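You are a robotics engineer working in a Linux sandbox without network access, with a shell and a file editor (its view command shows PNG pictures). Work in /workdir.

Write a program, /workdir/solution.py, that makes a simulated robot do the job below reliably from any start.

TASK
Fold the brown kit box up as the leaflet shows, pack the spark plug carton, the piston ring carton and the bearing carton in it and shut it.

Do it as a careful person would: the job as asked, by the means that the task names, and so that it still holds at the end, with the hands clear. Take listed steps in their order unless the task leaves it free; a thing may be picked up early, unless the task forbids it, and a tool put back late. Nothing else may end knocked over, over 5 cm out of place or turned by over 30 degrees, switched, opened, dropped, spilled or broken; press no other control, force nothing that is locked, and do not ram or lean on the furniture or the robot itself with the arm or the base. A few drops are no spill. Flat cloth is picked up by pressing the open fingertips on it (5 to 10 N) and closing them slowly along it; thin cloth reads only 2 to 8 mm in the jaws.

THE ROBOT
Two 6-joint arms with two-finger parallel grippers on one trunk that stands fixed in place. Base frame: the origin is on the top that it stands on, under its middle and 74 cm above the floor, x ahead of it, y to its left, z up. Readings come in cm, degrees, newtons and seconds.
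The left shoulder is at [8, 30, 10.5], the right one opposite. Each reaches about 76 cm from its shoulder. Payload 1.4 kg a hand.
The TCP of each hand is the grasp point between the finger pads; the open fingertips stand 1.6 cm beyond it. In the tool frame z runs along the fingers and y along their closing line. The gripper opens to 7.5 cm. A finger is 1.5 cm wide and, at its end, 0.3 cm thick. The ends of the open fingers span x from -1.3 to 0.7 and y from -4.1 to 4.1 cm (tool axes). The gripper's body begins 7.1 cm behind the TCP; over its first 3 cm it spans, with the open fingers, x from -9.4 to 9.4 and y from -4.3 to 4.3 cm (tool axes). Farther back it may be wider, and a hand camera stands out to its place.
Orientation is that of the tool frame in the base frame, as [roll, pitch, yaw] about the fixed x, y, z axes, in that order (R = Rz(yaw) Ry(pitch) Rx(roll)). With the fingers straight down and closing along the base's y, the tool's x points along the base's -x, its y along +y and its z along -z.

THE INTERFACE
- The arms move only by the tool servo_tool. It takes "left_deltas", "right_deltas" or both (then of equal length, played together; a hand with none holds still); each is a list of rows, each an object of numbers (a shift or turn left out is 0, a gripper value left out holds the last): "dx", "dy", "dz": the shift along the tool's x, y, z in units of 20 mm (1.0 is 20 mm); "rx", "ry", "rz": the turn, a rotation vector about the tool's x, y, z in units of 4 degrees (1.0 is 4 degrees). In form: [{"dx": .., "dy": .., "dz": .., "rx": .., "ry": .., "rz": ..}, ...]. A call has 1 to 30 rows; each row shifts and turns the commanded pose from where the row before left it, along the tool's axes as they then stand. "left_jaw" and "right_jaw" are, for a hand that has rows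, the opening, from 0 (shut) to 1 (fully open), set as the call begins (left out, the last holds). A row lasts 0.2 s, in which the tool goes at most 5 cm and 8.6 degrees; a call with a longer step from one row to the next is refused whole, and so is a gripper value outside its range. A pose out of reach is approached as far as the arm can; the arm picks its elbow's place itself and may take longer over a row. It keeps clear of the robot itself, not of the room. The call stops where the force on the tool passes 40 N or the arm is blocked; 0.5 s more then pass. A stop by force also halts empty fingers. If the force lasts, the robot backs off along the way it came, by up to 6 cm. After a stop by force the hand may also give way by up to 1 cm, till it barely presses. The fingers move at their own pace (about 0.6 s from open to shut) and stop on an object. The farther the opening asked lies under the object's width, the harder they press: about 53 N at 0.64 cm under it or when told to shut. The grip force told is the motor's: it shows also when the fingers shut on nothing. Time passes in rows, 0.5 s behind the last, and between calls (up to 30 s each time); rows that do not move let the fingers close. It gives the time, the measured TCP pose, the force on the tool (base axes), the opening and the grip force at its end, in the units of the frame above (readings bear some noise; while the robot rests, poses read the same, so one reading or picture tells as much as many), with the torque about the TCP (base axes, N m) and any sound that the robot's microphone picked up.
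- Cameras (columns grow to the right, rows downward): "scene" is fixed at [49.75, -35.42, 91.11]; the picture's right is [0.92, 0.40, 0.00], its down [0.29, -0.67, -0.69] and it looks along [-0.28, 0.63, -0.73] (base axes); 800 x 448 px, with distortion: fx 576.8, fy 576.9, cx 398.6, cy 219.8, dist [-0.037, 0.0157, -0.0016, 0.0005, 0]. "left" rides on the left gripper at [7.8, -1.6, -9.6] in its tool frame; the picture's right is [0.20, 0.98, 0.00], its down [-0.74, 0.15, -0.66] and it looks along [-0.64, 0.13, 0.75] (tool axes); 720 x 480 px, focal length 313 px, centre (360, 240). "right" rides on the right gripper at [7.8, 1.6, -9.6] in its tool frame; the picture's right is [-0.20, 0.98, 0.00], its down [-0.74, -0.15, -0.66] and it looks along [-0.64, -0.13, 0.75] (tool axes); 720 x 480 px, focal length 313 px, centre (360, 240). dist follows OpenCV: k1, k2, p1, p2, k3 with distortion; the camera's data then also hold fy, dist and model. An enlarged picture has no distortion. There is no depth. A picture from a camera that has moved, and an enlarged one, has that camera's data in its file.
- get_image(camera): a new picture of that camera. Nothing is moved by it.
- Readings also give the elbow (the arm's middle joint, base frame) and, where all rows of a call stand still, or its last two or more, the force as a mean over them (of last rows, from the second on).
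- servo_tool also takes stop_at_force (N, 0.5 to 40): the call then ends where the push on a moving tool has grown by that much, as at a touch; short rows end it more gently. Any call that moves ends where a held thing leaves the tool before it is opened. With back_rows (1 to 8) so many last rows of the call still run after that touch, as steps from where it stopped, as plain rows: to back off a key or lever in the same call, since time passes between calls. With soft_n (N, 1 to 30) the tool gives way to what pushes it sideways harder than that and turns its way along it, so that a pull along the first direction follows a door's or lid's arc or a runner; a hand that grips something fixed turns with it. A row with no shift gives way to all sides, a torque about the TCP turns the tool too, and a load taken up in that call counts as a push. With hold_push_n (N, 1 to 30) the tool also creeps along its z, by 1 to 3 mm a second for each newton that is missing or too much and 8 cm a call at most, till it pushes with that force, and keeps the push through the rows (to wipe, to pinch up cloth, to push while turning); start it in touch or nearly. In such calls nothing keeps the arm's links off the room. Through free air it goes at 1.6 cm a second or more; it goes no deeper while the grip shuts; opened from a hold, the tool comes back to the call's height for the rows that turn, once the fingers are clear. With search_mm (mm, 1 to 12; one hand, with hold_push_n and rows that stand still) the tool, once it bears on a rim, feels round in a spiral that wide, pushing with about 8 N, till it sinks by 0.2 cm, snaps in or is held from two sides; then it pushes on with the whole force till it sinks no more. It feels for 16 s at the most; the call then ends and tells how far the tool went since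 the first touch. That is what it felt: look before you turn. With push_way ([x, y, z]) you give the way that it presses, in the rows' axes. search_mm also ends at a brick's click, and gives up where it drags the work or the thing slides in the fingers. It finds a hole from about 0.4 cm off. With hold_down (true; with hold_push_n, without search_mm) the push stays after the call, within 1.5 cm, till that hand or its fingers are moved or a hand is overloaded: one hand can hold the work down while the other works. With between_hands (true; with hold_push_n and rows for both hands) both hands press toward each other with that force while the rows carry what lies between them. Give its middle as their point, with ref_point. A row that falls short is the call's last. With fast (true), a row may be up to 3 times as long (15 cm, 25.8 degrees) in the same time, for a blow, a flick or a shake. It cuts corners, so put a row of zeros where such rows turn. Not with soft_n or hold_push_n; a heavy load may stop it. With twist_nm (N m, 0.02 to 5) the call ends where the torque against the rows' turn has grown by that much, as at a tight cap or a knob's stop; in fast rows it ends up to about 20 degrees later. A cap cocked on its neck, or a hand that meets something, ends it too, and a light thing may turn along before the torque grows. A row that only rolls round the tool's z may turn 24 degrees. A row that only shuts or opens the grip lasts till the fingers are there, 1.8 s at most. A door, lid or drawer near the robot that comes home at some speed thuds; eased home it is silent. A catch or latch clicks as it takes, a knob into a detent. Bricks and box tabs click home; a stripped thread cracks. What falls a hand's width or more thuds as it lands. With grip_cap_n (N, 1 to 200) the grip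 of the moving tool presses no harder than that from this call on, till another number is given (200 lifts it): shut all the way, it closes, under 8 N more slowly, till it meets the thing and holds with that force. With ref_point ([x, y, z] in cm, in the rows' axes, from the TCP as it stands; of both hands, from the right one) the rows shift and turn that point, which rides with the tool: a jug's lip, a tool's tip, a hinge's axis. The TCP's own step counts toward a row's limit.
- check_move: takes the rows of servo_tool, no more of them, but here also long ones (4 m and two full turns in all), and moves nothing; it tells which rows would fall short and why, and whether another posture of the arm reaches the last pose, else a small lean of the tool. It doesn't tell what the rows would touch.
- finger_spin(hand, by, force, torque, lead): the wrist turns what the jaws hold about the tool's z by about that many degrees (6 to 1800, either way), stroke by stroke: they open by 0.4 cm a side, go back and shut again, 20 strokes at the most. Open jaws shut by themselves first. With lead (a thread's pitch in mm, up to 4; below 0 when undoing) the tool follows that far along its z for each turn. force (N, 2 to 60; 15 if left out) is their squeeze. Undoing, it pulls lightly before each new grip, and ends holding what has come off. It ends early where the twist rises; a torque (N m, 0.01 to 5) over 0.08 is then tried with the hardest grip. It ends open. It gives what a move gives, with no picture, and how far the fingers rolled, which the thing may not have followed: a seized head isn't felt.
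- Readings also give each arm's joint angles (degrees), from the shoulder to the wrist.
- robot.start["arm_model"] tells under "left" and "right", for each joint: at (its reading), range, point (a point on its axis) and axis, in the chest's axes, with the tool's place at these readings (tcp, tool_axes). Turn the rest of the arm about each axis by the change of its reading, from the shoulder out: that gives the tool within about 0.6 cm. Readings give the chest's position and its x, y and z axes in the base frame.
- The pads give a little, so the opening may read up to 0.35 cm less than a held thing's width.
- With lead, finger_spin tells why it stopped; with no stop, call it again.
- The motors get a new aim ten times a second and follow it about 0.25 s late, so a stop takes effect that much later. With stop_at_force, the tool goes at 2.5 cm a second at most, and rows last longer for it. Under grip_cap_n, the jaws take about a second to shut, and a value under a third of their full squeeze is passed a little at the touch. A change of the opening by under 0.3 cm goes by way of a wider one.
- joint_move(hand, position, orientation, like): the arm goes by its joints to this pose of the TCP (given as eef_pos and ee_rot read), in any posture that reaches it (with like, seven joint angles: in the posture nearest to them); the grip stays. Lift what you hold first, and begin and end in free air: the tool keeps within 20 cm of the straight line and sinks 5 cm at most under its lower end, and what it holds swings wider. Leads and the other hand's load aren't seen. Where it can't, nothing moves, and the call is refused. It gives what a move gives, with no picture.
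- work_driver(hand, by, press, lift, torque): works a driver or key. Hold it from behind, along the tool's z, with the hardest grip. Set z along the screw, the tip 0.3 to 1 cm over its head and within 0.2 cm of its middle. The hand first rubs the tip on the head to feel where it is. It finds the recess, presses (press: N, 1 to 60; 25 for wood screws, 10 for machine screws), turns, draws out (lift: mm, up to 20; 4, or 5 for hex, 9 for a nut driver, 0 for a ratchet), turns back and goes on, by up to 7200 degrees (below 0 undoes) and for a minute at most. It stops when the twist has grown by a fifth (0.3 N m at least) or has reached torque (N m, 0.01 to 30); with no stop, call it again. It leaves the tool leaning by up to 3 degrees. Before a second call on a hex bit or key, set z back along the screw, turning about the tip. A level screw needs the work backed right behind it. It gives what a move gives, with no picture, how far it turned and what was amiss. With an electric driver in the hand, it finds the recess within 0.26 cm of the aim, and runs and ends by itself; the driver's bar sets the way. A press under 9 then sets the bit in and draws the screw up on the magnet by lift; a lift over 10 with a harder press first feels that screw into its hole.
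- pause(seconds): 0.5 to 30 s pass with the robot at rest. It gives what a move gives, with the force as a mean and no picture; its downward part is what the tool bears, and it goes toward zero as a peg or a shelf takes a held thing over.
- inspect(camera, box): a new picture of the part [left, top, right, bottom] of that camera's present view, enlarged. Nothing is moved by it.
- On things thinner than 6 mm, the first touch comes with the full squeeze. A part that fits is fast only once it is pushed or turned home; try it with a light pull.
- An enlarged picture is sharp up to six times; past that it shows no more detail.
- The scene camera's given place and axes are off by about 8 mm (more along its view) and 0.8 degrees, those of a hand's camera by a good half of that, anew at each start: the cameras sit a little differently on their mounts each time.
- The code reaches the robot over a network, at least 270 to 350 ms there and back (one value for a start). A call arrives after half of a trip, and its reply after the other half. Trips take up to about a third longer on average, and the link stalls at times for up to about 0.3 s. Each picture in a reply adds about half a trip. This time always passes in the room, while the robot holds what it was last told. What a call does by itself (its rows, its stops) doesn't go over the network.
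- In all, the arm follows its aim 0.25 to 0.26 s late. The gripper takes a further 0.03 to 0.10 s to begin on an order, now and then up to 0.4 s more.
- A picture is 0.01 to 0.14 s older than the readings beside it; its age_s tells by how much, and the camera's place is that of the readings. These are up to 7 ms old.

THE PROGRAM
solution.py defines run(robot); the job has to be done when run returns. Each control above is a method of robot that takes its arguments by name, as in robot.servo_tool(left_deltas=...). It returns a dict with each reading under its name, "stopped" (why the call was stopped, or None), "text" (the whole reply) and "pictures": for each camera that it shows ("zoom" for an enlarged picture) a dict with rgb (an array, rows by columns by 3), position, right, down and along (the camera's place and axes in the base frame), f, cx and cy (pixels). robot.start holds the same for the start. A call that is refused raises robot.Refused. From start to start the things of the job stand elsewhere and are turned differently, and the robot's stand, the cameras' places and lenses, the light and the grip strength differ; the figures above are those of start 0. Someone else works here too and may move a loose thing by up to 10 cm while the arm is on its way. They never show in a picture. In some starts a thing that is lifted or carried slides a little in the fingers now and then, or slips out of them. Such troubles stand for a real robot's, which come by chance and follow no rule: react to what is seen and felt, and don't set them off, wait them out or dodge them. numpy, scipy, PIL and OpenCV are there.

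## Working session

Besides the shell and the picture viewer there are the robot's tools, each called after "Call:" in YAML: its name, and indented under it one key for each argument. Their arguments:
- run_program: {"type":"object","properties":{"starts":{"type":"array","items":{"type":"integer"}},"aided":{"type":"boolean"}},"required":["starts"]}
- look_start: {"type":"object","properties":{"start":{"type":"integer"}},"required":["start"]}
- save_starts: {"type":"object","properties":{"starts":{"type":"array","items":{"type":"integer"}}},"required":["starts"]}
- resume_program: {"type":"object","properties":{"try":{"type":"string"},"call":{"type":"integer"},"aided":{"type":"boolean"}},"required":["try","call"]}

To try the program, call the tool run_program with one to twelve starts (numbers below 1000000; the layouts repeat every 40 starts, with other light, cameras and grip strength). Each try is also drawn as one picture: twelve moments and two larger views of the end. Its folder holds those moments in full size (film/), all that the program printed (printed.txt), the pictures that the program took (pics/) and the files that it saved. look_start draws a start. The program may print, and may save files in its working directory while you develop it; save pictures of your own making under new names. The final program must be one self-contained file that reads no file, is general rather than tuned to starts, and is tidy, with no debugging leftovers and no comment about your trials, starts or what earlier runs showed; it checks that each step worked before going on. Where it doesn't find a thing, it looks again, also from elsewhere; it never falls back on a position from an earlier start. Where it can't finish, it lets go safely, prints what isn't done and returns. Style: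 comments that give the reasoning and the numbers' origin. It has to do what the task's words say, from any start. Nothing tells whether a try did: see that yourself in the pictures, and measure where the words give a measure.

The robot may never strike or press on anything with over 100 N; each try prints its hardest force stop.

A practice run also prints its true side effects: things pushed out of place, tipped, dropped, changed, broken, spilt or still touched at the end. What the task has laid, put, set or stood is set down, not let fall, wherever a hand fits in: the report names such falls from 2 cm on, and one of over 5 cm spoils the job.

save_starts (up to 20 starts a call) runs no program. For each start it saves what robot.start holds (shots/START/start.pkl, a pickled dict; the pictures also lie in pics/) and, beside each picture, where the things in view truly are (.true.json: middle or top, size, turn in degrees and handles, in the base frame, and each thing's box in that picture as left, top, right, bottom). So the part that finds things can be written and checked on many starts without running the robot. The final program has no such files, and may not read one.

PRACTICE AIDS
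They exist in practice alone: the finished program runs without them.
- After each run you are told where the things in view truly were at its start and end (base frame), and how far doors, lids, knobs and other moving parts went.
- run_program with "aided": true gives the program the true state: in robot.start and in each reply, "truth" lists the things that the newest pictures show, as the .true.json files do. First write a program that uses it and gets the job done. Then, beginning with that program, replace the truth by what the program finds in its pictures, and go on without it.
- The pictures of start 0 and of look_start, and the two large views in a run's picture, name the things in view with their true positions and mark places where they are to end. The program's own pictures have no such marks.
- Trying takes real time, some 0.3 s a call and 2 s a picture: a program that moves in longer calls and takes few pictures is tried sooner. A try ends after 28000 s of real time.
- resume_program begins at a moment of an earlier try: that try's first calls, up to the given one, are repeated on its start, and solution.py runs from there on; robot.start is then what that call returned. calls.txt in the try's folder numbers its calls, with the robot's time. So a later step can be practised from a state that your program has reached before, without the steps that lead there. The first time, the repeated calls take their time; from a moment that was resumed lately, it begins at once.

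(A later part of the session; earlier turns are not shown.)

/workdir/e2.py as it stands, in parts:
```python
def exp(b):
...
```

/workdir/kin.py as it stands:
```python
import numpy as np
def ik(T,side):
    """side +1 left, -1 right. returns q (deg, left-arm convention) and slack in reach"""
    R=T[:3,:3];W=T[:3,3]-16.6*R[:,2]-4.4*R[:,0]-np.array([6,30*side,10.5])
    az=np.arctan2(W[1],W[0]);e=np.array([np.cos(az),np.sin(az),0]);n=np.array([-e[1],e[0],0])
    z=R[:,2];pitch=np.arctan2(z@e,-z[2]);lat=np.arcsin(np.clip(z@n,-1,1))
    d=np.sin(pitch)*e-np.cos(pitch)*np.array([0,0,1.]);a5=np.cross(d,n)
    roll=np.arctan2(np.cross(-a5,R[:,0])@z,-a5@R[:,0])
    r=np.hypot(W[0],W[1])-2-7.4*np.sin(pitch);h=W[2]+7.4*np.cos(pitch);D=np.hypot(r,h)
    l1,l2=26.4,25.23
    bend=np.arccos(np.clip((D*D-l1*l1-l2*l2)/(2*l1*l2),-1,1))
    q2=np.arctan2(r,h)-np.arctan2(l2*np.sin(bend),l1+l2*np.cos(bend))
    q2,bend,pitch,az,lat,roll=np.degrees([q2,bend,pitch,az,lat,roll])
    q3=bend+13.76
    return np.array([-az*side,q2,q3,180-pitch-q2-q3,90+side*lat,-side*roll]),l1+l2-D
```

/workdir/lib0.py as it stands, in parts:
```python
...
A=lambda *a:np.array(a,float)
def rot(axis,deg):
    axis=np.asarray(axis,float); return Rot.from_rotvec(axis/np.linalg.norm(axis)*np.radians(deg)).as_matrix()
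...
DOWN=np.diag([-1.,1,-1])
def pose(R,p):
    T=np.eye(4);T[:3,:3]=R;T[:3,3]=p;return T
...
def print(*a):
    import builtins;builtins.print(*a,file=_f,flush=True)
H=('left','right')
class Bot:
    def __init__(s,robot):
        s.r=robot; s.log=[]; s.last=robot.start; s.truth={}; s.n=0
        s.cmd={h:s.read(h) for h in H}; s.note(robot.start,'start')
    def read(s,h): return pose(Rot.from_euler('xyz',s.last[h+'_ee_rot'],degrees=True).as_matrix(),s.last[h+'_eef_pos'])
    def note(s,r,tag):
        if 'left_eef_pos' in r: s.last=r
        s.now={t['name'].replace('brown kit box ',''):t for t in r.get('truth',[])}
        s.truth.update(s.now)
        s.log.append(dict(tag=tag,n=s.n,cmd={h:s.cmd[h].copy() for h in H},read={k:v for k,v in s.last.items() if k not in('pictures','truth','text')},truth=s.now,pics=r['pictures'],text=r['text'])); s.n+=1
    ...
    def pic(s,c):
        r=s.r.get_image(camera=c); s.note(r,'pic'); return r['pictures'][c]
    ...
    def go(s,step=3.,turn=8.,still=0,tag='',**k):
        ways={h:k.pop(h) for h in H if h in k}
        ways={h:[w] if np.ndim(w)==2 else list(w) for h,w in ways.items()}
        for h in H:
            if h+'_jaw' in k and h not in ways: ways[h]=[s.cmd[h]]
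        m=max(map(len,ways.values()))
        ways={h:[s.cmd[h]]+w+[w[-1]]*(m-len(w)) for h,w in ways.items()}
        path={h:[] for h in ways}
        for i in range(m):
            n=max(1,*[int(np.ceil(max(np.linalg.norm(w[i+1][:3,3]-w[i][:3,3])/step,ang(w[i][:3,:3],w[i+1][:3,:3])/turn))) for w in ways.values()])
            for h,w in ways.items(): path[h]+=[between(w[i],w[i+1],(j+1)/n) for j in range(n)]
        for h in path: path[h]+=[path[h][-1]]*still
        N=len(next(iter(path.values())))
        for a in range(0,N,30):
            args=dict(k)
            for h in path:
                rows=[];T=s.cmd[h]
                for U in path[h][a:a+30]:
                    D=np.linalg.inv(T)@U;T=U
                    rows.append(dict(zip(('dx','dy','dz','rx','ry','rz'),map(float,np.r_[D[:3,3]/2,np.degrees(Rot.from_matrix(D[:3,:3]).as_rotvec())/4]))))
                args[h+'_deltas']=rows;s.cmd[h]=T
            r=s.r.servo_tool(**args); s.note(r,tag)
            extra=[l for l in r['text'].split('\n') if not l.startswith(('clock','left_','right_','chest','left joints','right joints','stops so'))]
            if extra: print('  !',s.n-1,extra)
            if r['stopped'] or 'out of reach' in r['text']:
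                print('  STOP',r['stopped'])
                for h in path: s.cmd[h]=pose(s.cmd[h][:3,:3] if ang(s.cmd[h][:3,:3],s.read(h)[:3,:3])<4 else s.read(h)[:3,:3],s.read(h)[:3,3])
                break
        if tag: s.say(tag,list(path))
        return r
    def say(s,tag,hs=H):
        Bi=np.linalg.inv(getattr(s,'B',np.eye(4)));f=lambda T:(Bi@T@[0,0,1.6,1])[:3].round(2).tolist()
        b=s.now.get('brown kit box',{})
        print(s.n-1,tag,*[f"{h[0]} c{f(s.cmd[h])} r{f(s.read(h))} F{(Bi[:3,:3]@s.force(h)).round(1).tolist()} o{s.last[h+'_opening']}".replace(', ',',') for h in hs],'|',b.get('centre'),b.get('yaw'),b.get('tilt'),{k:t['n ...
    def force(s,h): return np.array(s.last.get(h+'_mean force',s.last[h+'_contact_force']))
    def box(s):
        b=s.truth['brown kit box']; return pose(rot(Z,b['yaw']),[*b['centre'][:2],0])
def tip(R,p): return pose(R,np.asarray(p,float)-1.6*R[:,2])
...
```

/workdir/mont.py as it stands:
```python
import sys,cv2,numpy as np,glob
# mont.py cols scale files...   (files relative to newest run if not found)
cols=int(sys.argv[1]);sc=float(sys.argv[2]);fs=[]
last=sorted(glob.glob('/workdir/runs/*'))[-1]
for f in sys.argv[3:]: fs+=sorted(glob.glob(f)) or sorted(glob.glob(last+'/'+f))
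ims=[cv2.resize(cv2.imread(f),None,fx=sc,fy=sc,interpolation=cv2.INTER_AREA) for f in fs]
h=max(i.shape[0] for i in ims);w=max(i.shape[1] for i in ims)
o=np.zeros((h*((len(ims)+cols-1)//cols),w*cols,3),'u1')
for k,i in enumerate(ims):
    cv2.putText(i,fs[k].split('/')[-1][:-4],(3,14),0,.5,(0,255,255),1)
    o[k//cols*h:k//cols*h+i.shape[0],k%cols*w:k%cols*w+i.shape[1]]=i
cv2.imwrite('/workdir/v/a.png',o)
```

View /workdir/v/a.png

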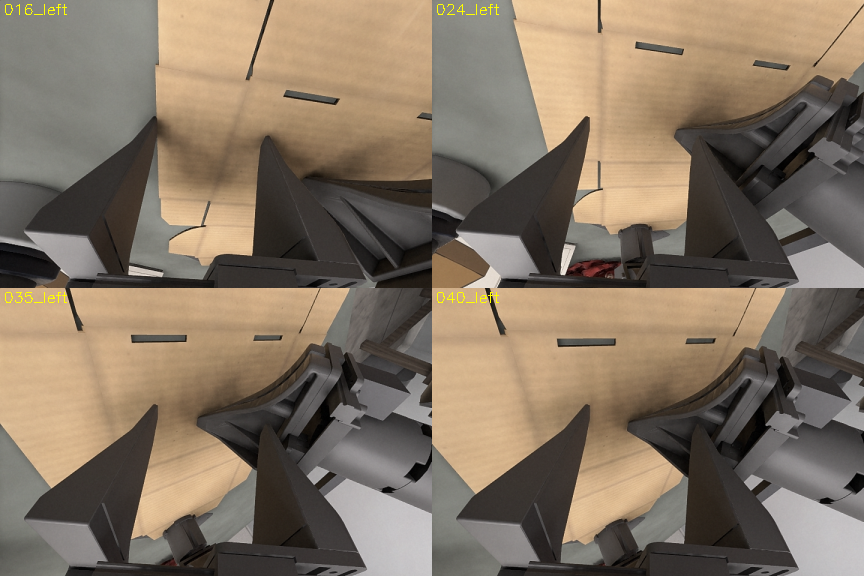

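```bash
cd /workdir
cat > pnp.py <<'E'
import pickle,sys
from lib0 import *
from builtins import print
from scipy.optimize import least_squares
from scipy.ndimage import map_coordinates,gaussian_filter1d
half=[(0,-17.95),(3.2,-17.95),(3.45,-18.25),(6.6,-18.25),(6.85,-17.95),(8.55,-17.95),(8.85,-12.3),(9.25,-12.2),(9.25,-6.6),(9.4,-6.6),(9.4,-12.55),(13.25,-12.55),(14.3,-10.55),(14.3,-6.6),(14.46,-6.6),(14.46,6.6),(14.3,6.6),(14.3,10.55),(13.25,12.55),(9.4,12.55),(9.4,6.6),(9.15,6.6),(9.15,12.25),(8.8,12.25),(8.8,12.9),(10.3,13.7),(11.7,15.2),(13.2,17.8),(13.2,22.55),(8.8,24.3),(8.8,25.05),(8.2,25.1),(7.05,29.5),(0,29.5)]
OUT=np.array(half+[(-x,y) for x,y in half[-2:0:-1]])
SL=[np.array([(3.22,-6.48),(3.22,-6.05),(6.85,-6.05),(6.85,-6.48)]),np.array([(-6.85,-6.48),(-6.85,-6.05),(-3.22,-6.05),(-3.22,-6.48)])]
P=[];N=[];ID=[]
for poly in [OUT]+SL:
    for a,b in zip(poly,np.roll(poly,-1,0)):
        l=np.linalg.norm(b-a)
        if l<1: continue
        t=(b-a)/l
        for s in np.arange(.3,l-.2,.3): P.append([*(a+t*s),.3]);N.append([t[1],-t[0],0]);ID.append((abs(a[0]+b[0])/2,(a[1]+b[1])/2))
P=np.array(P);N=np.array(N);ID=np.array(ID).round(2)
def truebox(tr):
    L={'brown kit box':(0,0),'inner wall':(0,-15.49),'front wall':(0,-9.57),'back wall':(0,9.57),'lid':(0,18.63),'lid flap':(0,27.24),'wall top':(0,-12.55),'left lid wing':(-10.67,18.95),'right lid wing':(10.67,18.95)}
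    a=np.array([L[k] for k in L if k in tr]);w=np.array([tr[k]['centre'][:2] for k in L if k in tr])
    za=(a-a.mean(0))@[1,1j];zw=(w-w.mean(0))@[1,1j];th=np.angle((zw*za.conj()).sum());R=rot(Z,np.degrees(th))
    return pose(R,[*(w.mean(0)-R[:2,:2]@a.mean(0)),0])
def camT(p):
    u,_,v=np.linalg.svd(np.c_[p['right'],p['down'],p['along']]);return pose(u@v,p['position'])
def fit(p,B):
    im=cv2.GaussianBlur(p['rgb'].astype('f4'),(0,0),.7);c=(im[...,0]-im[...,2]);ratio=c/(im.sum(2)+20);lum=im.mean(2)
    C0=np.linalg.inv(B)@camT(p)
    def proj(x,Q):
        C=C0@pose(Rot.from_rotvec(np.radians(x[3:])).as_matrix(),x[:3]);q=(Q-C[:3,3])@C[:3,:3]
        return q[:,:2]/np.maximum(q[:,2:],.5)*p['f']+[p['cx']-.5,p['cy']-.5]
    x=np.zeros(6)
    for w in (40,30,20,12,8,5,4,3):
        u=proj(x,P);t=proj(x,P+.01*np.cross(Z,N))-u;n=np.c_[t[:,1],-t[:,0]];n/=np.linalg.norm(n,axis=1)[:,None]+1e-9;n*=np.sign(((proj(x,P+.01*N)-u)*n).sum(1))[:,None]
        s=np.arange(-w-3,w+3.1,.25);S=u[:,None]+n[:,None]*s[:,None]
        g=lambda I:map_coordinates(I,[S[...,1],S[...,0]],order=1,mode='nearest')
        d=-gaussian_filter1d(g(im[...,0]),2,axis=1,order=1);r=g(ratio);l=g(lum)
        d=d[:,12:-12]*(r[:,:-24]>.08)*((r[:,:-24]-r[:,24:]>.04)|(w<6))
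        k=(d*np.exp(-(s[12:-12]/w)**2)).argmax(1);i=np.arange(len(k))
        ok=(d[i,k]>2)&(u>4).all(1)&(u<[716,476]).all(1)
        m=S[i,k+12][ok];nn=n[ok]
        f=lambda x:np.r_[((proj(x,P[ok])-m)*nn).sum(1),x/[1,1,1,4,4,4]*w/4]
        x=least_squares(f,x,loss='cauchy',f_scale=w/6).x
    e=f(x)[:-6]
    return B@C0@pose(Rot.from_rotvec(np.radians(x[3:])).as_matrix(),x[:3]),(abs(e)<1).sum(),np.median(abs(e)),proj(x,P)
if __name__=='__main__':
  from kin import ik
  import glob
  for run in sys.argv[1:]:
    L=pickle.load(open(glob.glob(f'runs/{run}*/log.pkl')[0],'rb'))
    for e in L:
        for h,p in e['pics'].items():
            if h not in H or e['n']==0: continue
            B=truebox(e['truth']);C,n,err,u=fit(p,B);r=e['read']
            T=pose(Rot.from_euler('xyz',r[h+'_ee_rot'],degrees=True).as_matrix(),r[h+'_eef_pos'])
            Tt=C@np.linalg.inv(camT(p))@T;sd=1 if h=='left' else -1
            print(run,e['n'],h[0],n,round(err,2),'dp',Tt[:3,3]-T[:3,3],'true-read q',(ik(Tt,sd)[0]-ik(T,sd)[0]).round(1),'read-cmd',(ik(T,sd)[0]-ik(e['cmd'][h],sd)[0]).round(1),r[h+'_contact_force'])
E
python3 pnp.py 006 009 010 011 014
```

```text
006 4 l 378 0.24 dp [-0.05  0.49 -0.39] true-read q [ 0.9  0.7 -0.2  1.3  1.8 -2.2] read-cmd [-0.1  0.6 -0.2 -0.   0.1  0.5] [1.0, -1.9, -0.7]
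006 5 r 222 0.23 dp [-0.15  0.35  0.59] true-read q [ 0.8  0.2 -1.7  1.1  1.   1. ] read-cmd [ 0.2 -0.7  0.5 -0.3  0.1  0.4] [-3.2, -3.7, -1.0]
006 19 r 163 0.03 dp [0.1  0.09 0.54] true-read q [ 0.3 -0.1 -1.   0.9  0.9  0.7] read-cmd [-0.4  0.5 -1.3 -1.8  0.6 -0.5] [3.5, 1.2, 1.0]
006 34 r 160 0.19 dp [-0.11  0.16  0.71] true-read q [ 0.7 -0.1 -1.4  1.3  1.1  1. ] read-cmd [-0.8  2.4 -4.   1.4  0.3 -0.4] [-2.2, -2.0, -0.9]
009 4 l 337 0.23 dp [ 0.6   0.63 -1.13] true-read q [-3.3  0.6  0.7  0.3 -4.5 -4.3] read-cmd [-0.2  0.5 -0.3  0.2 -0.1  0.3] [0.2, -2.6, 0.8]
009 5 r 260 0.24 dp [ 0.08 -0.67 -0.16] true-read q [-0.9  0.1  0.2  0.6 -0.2 -3. ] read-cmd [-0.1  0.6 -0.3 -0.1 -0.1  0.2] [1.6, 0.4, 0.2]
009 14 l 260 0.23 dp [ 0.15  0.69 -1.04] true-read q [-2.5  0.7  0.6  0.6 -4.3 -3.8] read-cmd [ 2.7 -3.9 -0.8 11.  -2.4  3.3] [-16.5, 10.8, 23.2]
009 30 l 277 0.24 dp [ 0.65  0.6  -1.16] true-read q [-3.3  0.9  0.6  0.2 -4.5 -4.4] read-cmd [-0.3  0.4 -0.4 -0.5 -0.5 -0.4] [-0.5, -0.6, -1.0]
010 7 l 293 0.24 dp [ 0.58  0.67 -1.12] true-read q [-3.2  0.7  0.7  0.2 -4.4 -4.3] read-cmd [ 0.  -0.3 -0.3  0.5 -0.1  0.3] [0.1, -0.1, 0.9]
010 9 l 294 0.23 dp [ 0.56  0.68 -1.1 ] true-read q [-3.2  0.7  0.6  0.3 -4.4 -4.2] read-cmd [-0.  -0.2 -0.2  0.3 -0.1  0.3] [0.1, 0.0, 1.0]
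010 11 l 295 0.22 dp [ 0.55  0.68 -1.1 ] true-read q [-3.2  0.7  0.7  0.3 -4.4 -4.2] read-cmd [ 0.  -0.3 -0.3  0.4 -0.1  0.3] [0.3, -0.8, 1.3]
010 13 l 292 0.24 dp [ 0.59  0.67 -1.13] true-read q [-3.2  0.8  0.7  0.1 -4.4 -4.3] read-cmd [ 0.  -0.1 -0.6  0.6 -0.1  0.3] [0.2, -0.1, 0.8]
010 15 l 290 0.23 dp [ 0.59  0.68 -1.1 ] true-read q [-3.2  0.7  0.7  0.2 -4.4 -4.3] read-cmd [ 0.  -0.2 -0.6  0.6 -0.1  0.3] [0.1, 0.3, 1.3]
010 17 l 287 0.25 dp [ 0.56  0.67 -1.11] true-read q [-3.2  0.7  0.7  0.2 -4.4 -4.3] read-cmd [ 0.  -0.4 -0.7  0.9 -0.   0.3] [-1.4, 1.2, 3.7]
010 19 l 288 0.24 dp [ 0.54  0.67 -1.12] true-read q [-3.1  0.7  0.7  0.2 -4.4 -4.3] read-cmd [ 0.   0.  -0.3  0.1 -0.1  0.3] [-1.1, -0.2, 0.2]
010 21 l 284 0.23 dp [ 0.57  0.68 -1.13] true-read q [-3.2  0.8  0.7  0.2 -4.4 -4.3] read-cmd [ 0.1  0.3 -0.  -0.4 -0.   0.3] [0.6, -0.2, -1.0]
010 23 l 293 0.24 dp [ 0.53  0.65 -1.12] true-read q [-3.1  0.8  0.6  0.2 -4.3 -4.1] read-cmd [ 0.1  0.5  0.3 -0.9  0.   0.3] [0.3, 0.3, -0.9]
010 28 l 248 0.24 dp [ 0.36  0.6  -1.12] true-read q [-2.7  0.9  0.4  0.5 -4.3 -4. ] read-cmd [ 1.  -1.   0.4  3.  -0.5  1.4] [-4.9, 4.3, 3.9]
010 44 l 283 0.24 dp [ 0.61  0.57 -1.13] true-read q [-3.2  1.   0.4  0.3 -4.4 -4.1] read-cmd [-0.1  0.5 -0.3 -0.3 -0.3 -0.1] [0.5, -2.1, 0.1]
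011 16 l 335 0.25 dp [ 0.34  0.54 -1.14] true-read q [-2.3  1.3  0.2  0.6 -3.9 -3.8] read-cmd [ 0.8 -1.   0.8  1.9 -0.6  0.9] [-1.9, 3.4, 2.0]
011 28 l 346 0.27 dp [ 0.52  0.56 -1.21] true-read q [-2.7  1.2  0.5  0.2 -3.9 -3.7] read-cmd [-0.2  0.6 -0.3  0.2 -0.2 -0.4] [1.4, -1.6, 0.2]
014 13 l 155 0.51 dp [ 0.24  0.96 -0.97] true-read q [-1.  -4.3  8.3 -7.9 -0.6 -2.6] read-cmd [ 0.8 -0.9  1.   5.  -2.2  1.6] [-4.7, 3.9, 1.8]
014 20 l 159 0.6 dp [ 0.08  1.15 -0.17] true-read q [-0.5 -5.6  8.4 -6.6  0.  -2.7] read-cmd [ 0.2 -0.8  0.3 -0.2 -0.6  0.4] [-0.4, 2.0, -0.7]
014 29 l 194 0.21 dp [ 0.64  0.25 -1.29] true-read q [-2.3  1.3 -0.   0.4 -4.1 -3.6] read-cmd [ 0.2 -0.4  0.5 -0.5  0.3  0.4] [-0.4, 1.6, -0.2]
014 33 l 183 0.18 dp [ 0.63  0.25 -1.3 ] true-read q [-2.3  1.3 -0.   0.4 -4.1 -3.7] read-cmd [ 0.6 -0.8  0.7  0.6  0.4  0.8] [-2.4, 2.9, 1.6]
```

```bash
cd /workdir
cat >> kin.py <<'E'
def fk(q,side):
    q=np.radians(q);az=-q[0]*side;Z=np.array([0,0,1.]);e=np.array([np.cos(az),np.sin(az),0]);n=np.array([-e[1],e[0],0])
    dirn=lambda a:np.sin(a)*e+np.cos(a)*Z
    d=dirn(q[1]+q[2]+q[3]);W=np.array([6,30*side,10.5])+2*e+26.4*dirn(q[1])+25.23*dirn(q[1]+q[2]-np.radians(13.76))+7.4*d
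    lat=side*(q[4]-np.pi/2);roll=-side*q[5];z=np.cos(lat)*d+np.sin(lat)*n;x0=-np.cross(d,n);x=np.cos(roll)*x0+np.sin(roll)*np.cross(z,x0)
    T=np.eye(4);T[:3,:3]=np.c_[x,np.cross(z,x),z];T[:3,3]=W+16.6*z+4.4*x;return T
E
python3 - <<'E'
s=open('lib0.py').read()
s=s.replace("class Bot:","SD={'left':1,'right':-1}\nDQ={'left':A(-2.7,1,.4,.3,-4.2,-4),'right':A(-.9,.1,.2,.6,-.2,-3)}\ndef cal(T,h,sg=1): return fk(ik(T,SD[h])[0]+sg*DQ[h],SD[h])\nclass Bot:")
s=s.replace("def read(s,h): return pose(Rot.from_euler('xyz',s.last[h+'_ee_rot'],degrees=True).as_matrix(),s.last[h+'_eef_pos'])","def read(s,h): return cal(pose(Rot.from_euler('xyz',s.last[h+'_ee_rot'],degrees=True).as_matrix(),s.last[h+'_eef_pos']),h)")
s=s.replace("D=np.linalg.inv(T)@U;","D=np.linalg.inv(cal(T,h,-1))@cal(U,h,-1);")
s=s.replace("o{s.last[h+'_opening']}","o{s.last[h+'_opening']} g{s.last[h+'_grasp_force']} M{(Bi[:3,:3]@s.last[h+'_ft_torque']).round(2).tolist()}")
open('lib0.py','w').write(s)
E
cat > e2.py <<'E'
def exp(b):
    B=b.B=b.box(); R=B[:3,:3]
    W=lambda *p:(B@[*p,1])[:3]
    def inner(t,x,z,w=7.5):
        Rl=rot(R[:,1],t)@rot(Z,-132)@DOWN
        return tip(Rl,W(x,-2,z)+w/2*Rl[:,1]*np.sign(Rl[:,1]@R[:,0]))
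    b.go(left=inner(3,7.6,4),tag='to'); b.pic('scene');b.pic('left')
    b.go(left=inner(3,7.6,.8),step=1,still=2,tag='down')
    b.go(left=inner(3,7.6,-1),step=1,still=2,tag='down');b.pic('left')
    b.go(left=inner(0,7.6,-2),step=1,still=2,tag='down')
    b.go(left=inner(0,7.6,-2,6.8),left_jaw=0,grip_cap_n=10,step=1,still=4,tag='grip');b.pic('left');b.pic('scene')
    for t in (-7,-14,-21,-28,-35):
        b.go(left=inner(t,7.6,-2,6.7),turn=4,still=2,tag='turn')
    b.pic('left');b.pic('scene')
    b.go(left_jaw=1,still=3,tag='open')
    b.go(left=inner(0,7.6,-2),still=3,tag='back')
    b.pic('left');b.pic('scene')
    b.note(b.r.pause(seconds=5),'p');b.say('pause',['left'])
E
cat kin.py lib0.py e2.py > solution.py; python3 dry.py 15
```

```text
call 13 left BAD [ 70.  47.  68.  86.  84. -63.] 5.6 [20.5 -2.6  1.7]
call 14 left BAD [ 68.  55.  55.  98.  82. -66.] 3.2 [20.8 -2.8  1.9]
call 17 left BAD [ 68.  60.  47. 104.  81. -67.] 2.1 [20.9 -2.9  2. ]
call 18 left BAD [ 69.  51.  62.  91.  83. -64.] 4.4 [20.7 -2.6  1.7]
dry ok 22
```

Call:
run_program:
  starts: [15]
  aided: true

```text
start 15: the program ran to its end; ended at 33 s after 22 calls; force stops 0; side effects: kit box is still touched; kit box right side is still touched; picture: runs/015_start15/film.png
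truly, at the start (base frame, cm): brown kit box middle [27.0, -10.2, 0.2], turned 138.0 degrees; spark plug carton middle [29.8, 34.4, 1.5], turned 13.0 degrees; brown kit box inside top [26.8, -10.3, 0.3], turned 138.0 degrees; piston ring carton middle [31.6, 26.9, 1.3], turned 13.0 degrees; bearing carton middle [33.6, 18.7, 1.4], turned 13.0 degrees; spares tray middle [31.7, 26.5, 0.5], turned 13.0 degrees; brown kit box left back ear middle [29.3, -25.2, 0.2], turned to 0.0 degrees (shut 90.0, open 0.0); brown kit box left side middle [35.7, -18.2, 0.2], turned to -0.0 degrees (shut 90.0, open 0.0); brown kit box left lid wing middle [22.1, -31.4, 0.2], turned to 0.0 degrees (shut 90.0, open 0.0); brown kit box left front ear middle [42.1, -11.1, 0.2], turned to -0.0 degrees (shut 90.0, open 0.0); brown kit box back wall middle [20.5, -17.3, 0.2], turned to -0.0 degrees (shut 90.0, open 0.0); brown kit box lid middle [14.4, -24.0, 0.2], turned to 0.0 degrees (shut 90.0, open 0.0); brown kit box front wall middle [33.4, -3.1, 0.2], turned to -0.0 degrees (shut 90.0, open 0.0); brown kit box inner wall middle [37.4, 1.3, 0.2], turned to 0.0 degrees (shut 90.0, open 0.0); brown kit box right front ear middle [24.6, 4.7, 0.2], turned to -0.0 degrees (shut 90.0, open 0.0); brown kit box wall top middle [35.4, -0.9, 0.2], turned to -0.0 degrees (shut 90.0, open 0.0)
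truly, at the end (base frame, cm): brown kit box middle [28.0, -11.0, 0.2], turned 140.0 degrees; spark plug carton middle [29.8, 34.4, 1.5], turned 13.0 degrees; brown kit box inside top [27.9, -11.1, 0.3], turned 140.0 degrees; piston ring carton middle [31.6, 26.9, 1.3], turned 13.0 degrees; bearing carton middle [33.6, 18.7, 1.4], turned 13.0 degrees; brown kit box right side middle [19.0, -3.3, 0.2], turned to 0.1 degrees (shut 90.0, open 0.0); brown kit box right front ear middle [25.2, 3.9, 0.2], turned to 0.3 degrees (shut 90.0, open 0.0); brown kit box right back ear middle [12.8, -10.6, 0.2], turned to 0.6 degrees (shut 90.0, open 0.0); brown kit box front wall middle [34.2, -3.7, 0.2], turned to 0.1 degrees (shut 90.0, open 0.0); brown kit box left back ear middle [30.8, -25.9, 0.2], turned to 0.1 degrees (shut 90.0, open 0.0); brown kit box left side middle [37.0, -18.6, 0.2], turned to 0.0 degrees (shut 90.0, open 0.0); brown kit box wall top middle [36.1, -1.4, 0.2], turned to -0.0 degrees (shut 90.0, open 0.0); brown kit box back wall middle [21.8, -18.3, 0.2], turned to 0.0 degrees (shut 90.0, open 0.0); brown kit box inner wall middle [38.0, 0.8, 0.2], turned to -0.0 degrees (shut 90.0, open 0.0); brown kit box left lid wing middle [23.9, -32.3, 0.2], turned to 0.0 degrees (shut 90.0, open 0.0); brown kit box right lid wing middle [7.6, -18.5, 0.2], turned to 0.1 degrees (shut 90.0, open 0.0)
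truly, parts that move: brown kit box left back ear turns from 90 (shut) to 0 (open) degrees: 0 at the start, 0 to 0.1 on the way, 0.1 at the end; brown kit box left side turns from 90 (shut) to 0 (open) degrees: -0 at the start, -0 to -0 on the way, 0 at the end; brown kit box left lid wing turns from 90 (shut) to 0 (open) degrees: 0 at the start, 0 to 0 on the way, 0 at the end; brown kit box left front ear turns from 90 (shut) to 0 (open) degrees: -0 at the start, -0 to -0 on the way, -0 at the end; brown kit box back wall turns from 90 (shut) to 0 (open) degrees: -0 at the start, -0 to -0 on the way, 0 at the end; brown kit box lid turns from 90 (shut) to 0 (open) degrees: 0 at the start, 0 to 0 on the way, 0 at the end; brown kit box front wall turns from 90 (shut) to 0 (open) degrees: -0 at the start, -0 to 0.1 on the way, 0.1 at the end; brown kit box inner wall turns from 90 (shut) to 0 (open) degrees: 0 at the start, 0 to 0 on the way, -0 at the end
```

```bash
cd /workdir && ./pr ; python3 mont.py 3 .5 'pics/*[1-9]*_left.png'
```

```text
1 to l c[11.34,-2.0,3.8] r[11.72,-2.22,3.87] F[1.6,-1.1,-0.6] o7.51 g0.1 M[-0.0,-0.03,0.05] | [27.0, -10.2, 0.2] 138.0 0 {}
4 down l c[11.34,-2.0,0.6] r[11.39,-1.97,1.04] F[0.1,-0.1,0.9] o7.51 g0.0 M[0.01,-0.04,0.02] | [27.0, -10.2, 0.2] 138.0 0 {}
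5 down l c[11.34,-2.0,-1.2] r[11.33,-1.95,-0.25] F[-0.6,1.1,6.7] o7.51 g0.0 M[-0.0,-0.3,0.05] | [27.0, -10.2, 0.2] 138.0 0 {}
7 down l c[11.35,-2.0,-2.0] r[11.31,-2.02,-0.42] F[2.0,-0.4,7.7] o7.51 g0.1 M[0.04,-0.25,0.01] | [27.0, -10.2, 0.2] 138.0 0 {}
8 grip l c[11.0,-2.0,-2.0] r[10.99,-2.05,-0.39] F[3.1,-0.3,7.2] o5.96 g6.1 M[0.02,0.15,-0.01] | [27.0, -10.3, 0.2] 138.0 0 {'right side': 0.6}
11 turn l c[10.93,-2.0,-1.59] r[10.51,-1.96,-0.15] F[2.3,-0.7,5.6] o4.0 g0.1 M[0.01,0.12,0.02] | [27.0, -10.3, 0.2] 138.0 0 {'right side': 1.0}
12 turn l c[10.85,-2.0,-1.19] r[10.03,-1.95,-0.09] F[0.7,-0.5,3.7] o1.58 g0.4 M[-0.03,0.06,0.07] | [26.6, -9.9, 0.2] 138.0 0 {'right side': 1.0}
13 turn l c[10.73,-2.0,-0.8] r[10.27,-1.91,-0.21] F[2.2,-0.6,1.6] o0.0 g37.8 M[0.03,0.03,-0.01] | [26.4, -9.6, 0.2] 139.0 0 {}
14 turn l c[10.56,-2.0,-0.43] r[10.52,-1.95,-0.14] F[2.8,-1.2,0.7] o0.0 g37.7 M[0.02,0.03,-0.01] | [26.4, -9.5, 0.2] 139.0 0 {}
  ! 15 ['left hand out of reach, approached as far as the arm can: row 1 (row 1: joint 4 at its end (1 is at the shoulder); short by 0.3 cm and 3.0 degrees)']
  STOP None
15 turn l c[10.52,-1.95,-0.14] r[10.52,-1.95,-0.14] F[0.1,0.2,0.1] o0.0 g37.8 M[-0.03,0.03,0.02] | [26.4, -9.5, 0.2] 139.0 0 {}
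18 open l c[10.52,-1.95,-0.14] r[11.33,-1.71,1.28] F[5.5,-1.1,7.2] o7.42 g0.2 M[0.22,0.5,0.03] | [28.0, -11.0, 0.2] 140.0 0 {'right back ear': 0.6}
19 back l c[11.35,-2.0,-2.0] r[11.58,-1.72,-0.33] F[2.0,1.9,11.4] o7.45 g0.0 M[0.0,0.28,-0.04] | [28.0, -11.0, 0.2] 140.0 0 {'right back ear': 0.6}
22 pause l c[11.35,-2.0,-2.0] r[11.56,-1.73,-0.35] F[2.1,1.8,11.3] o7.45 g0.0 M[0.05,0.29,-0.06] | [28.0, -11.0, 0.2] 140.0 0 {'right back ear': 0.6}
```

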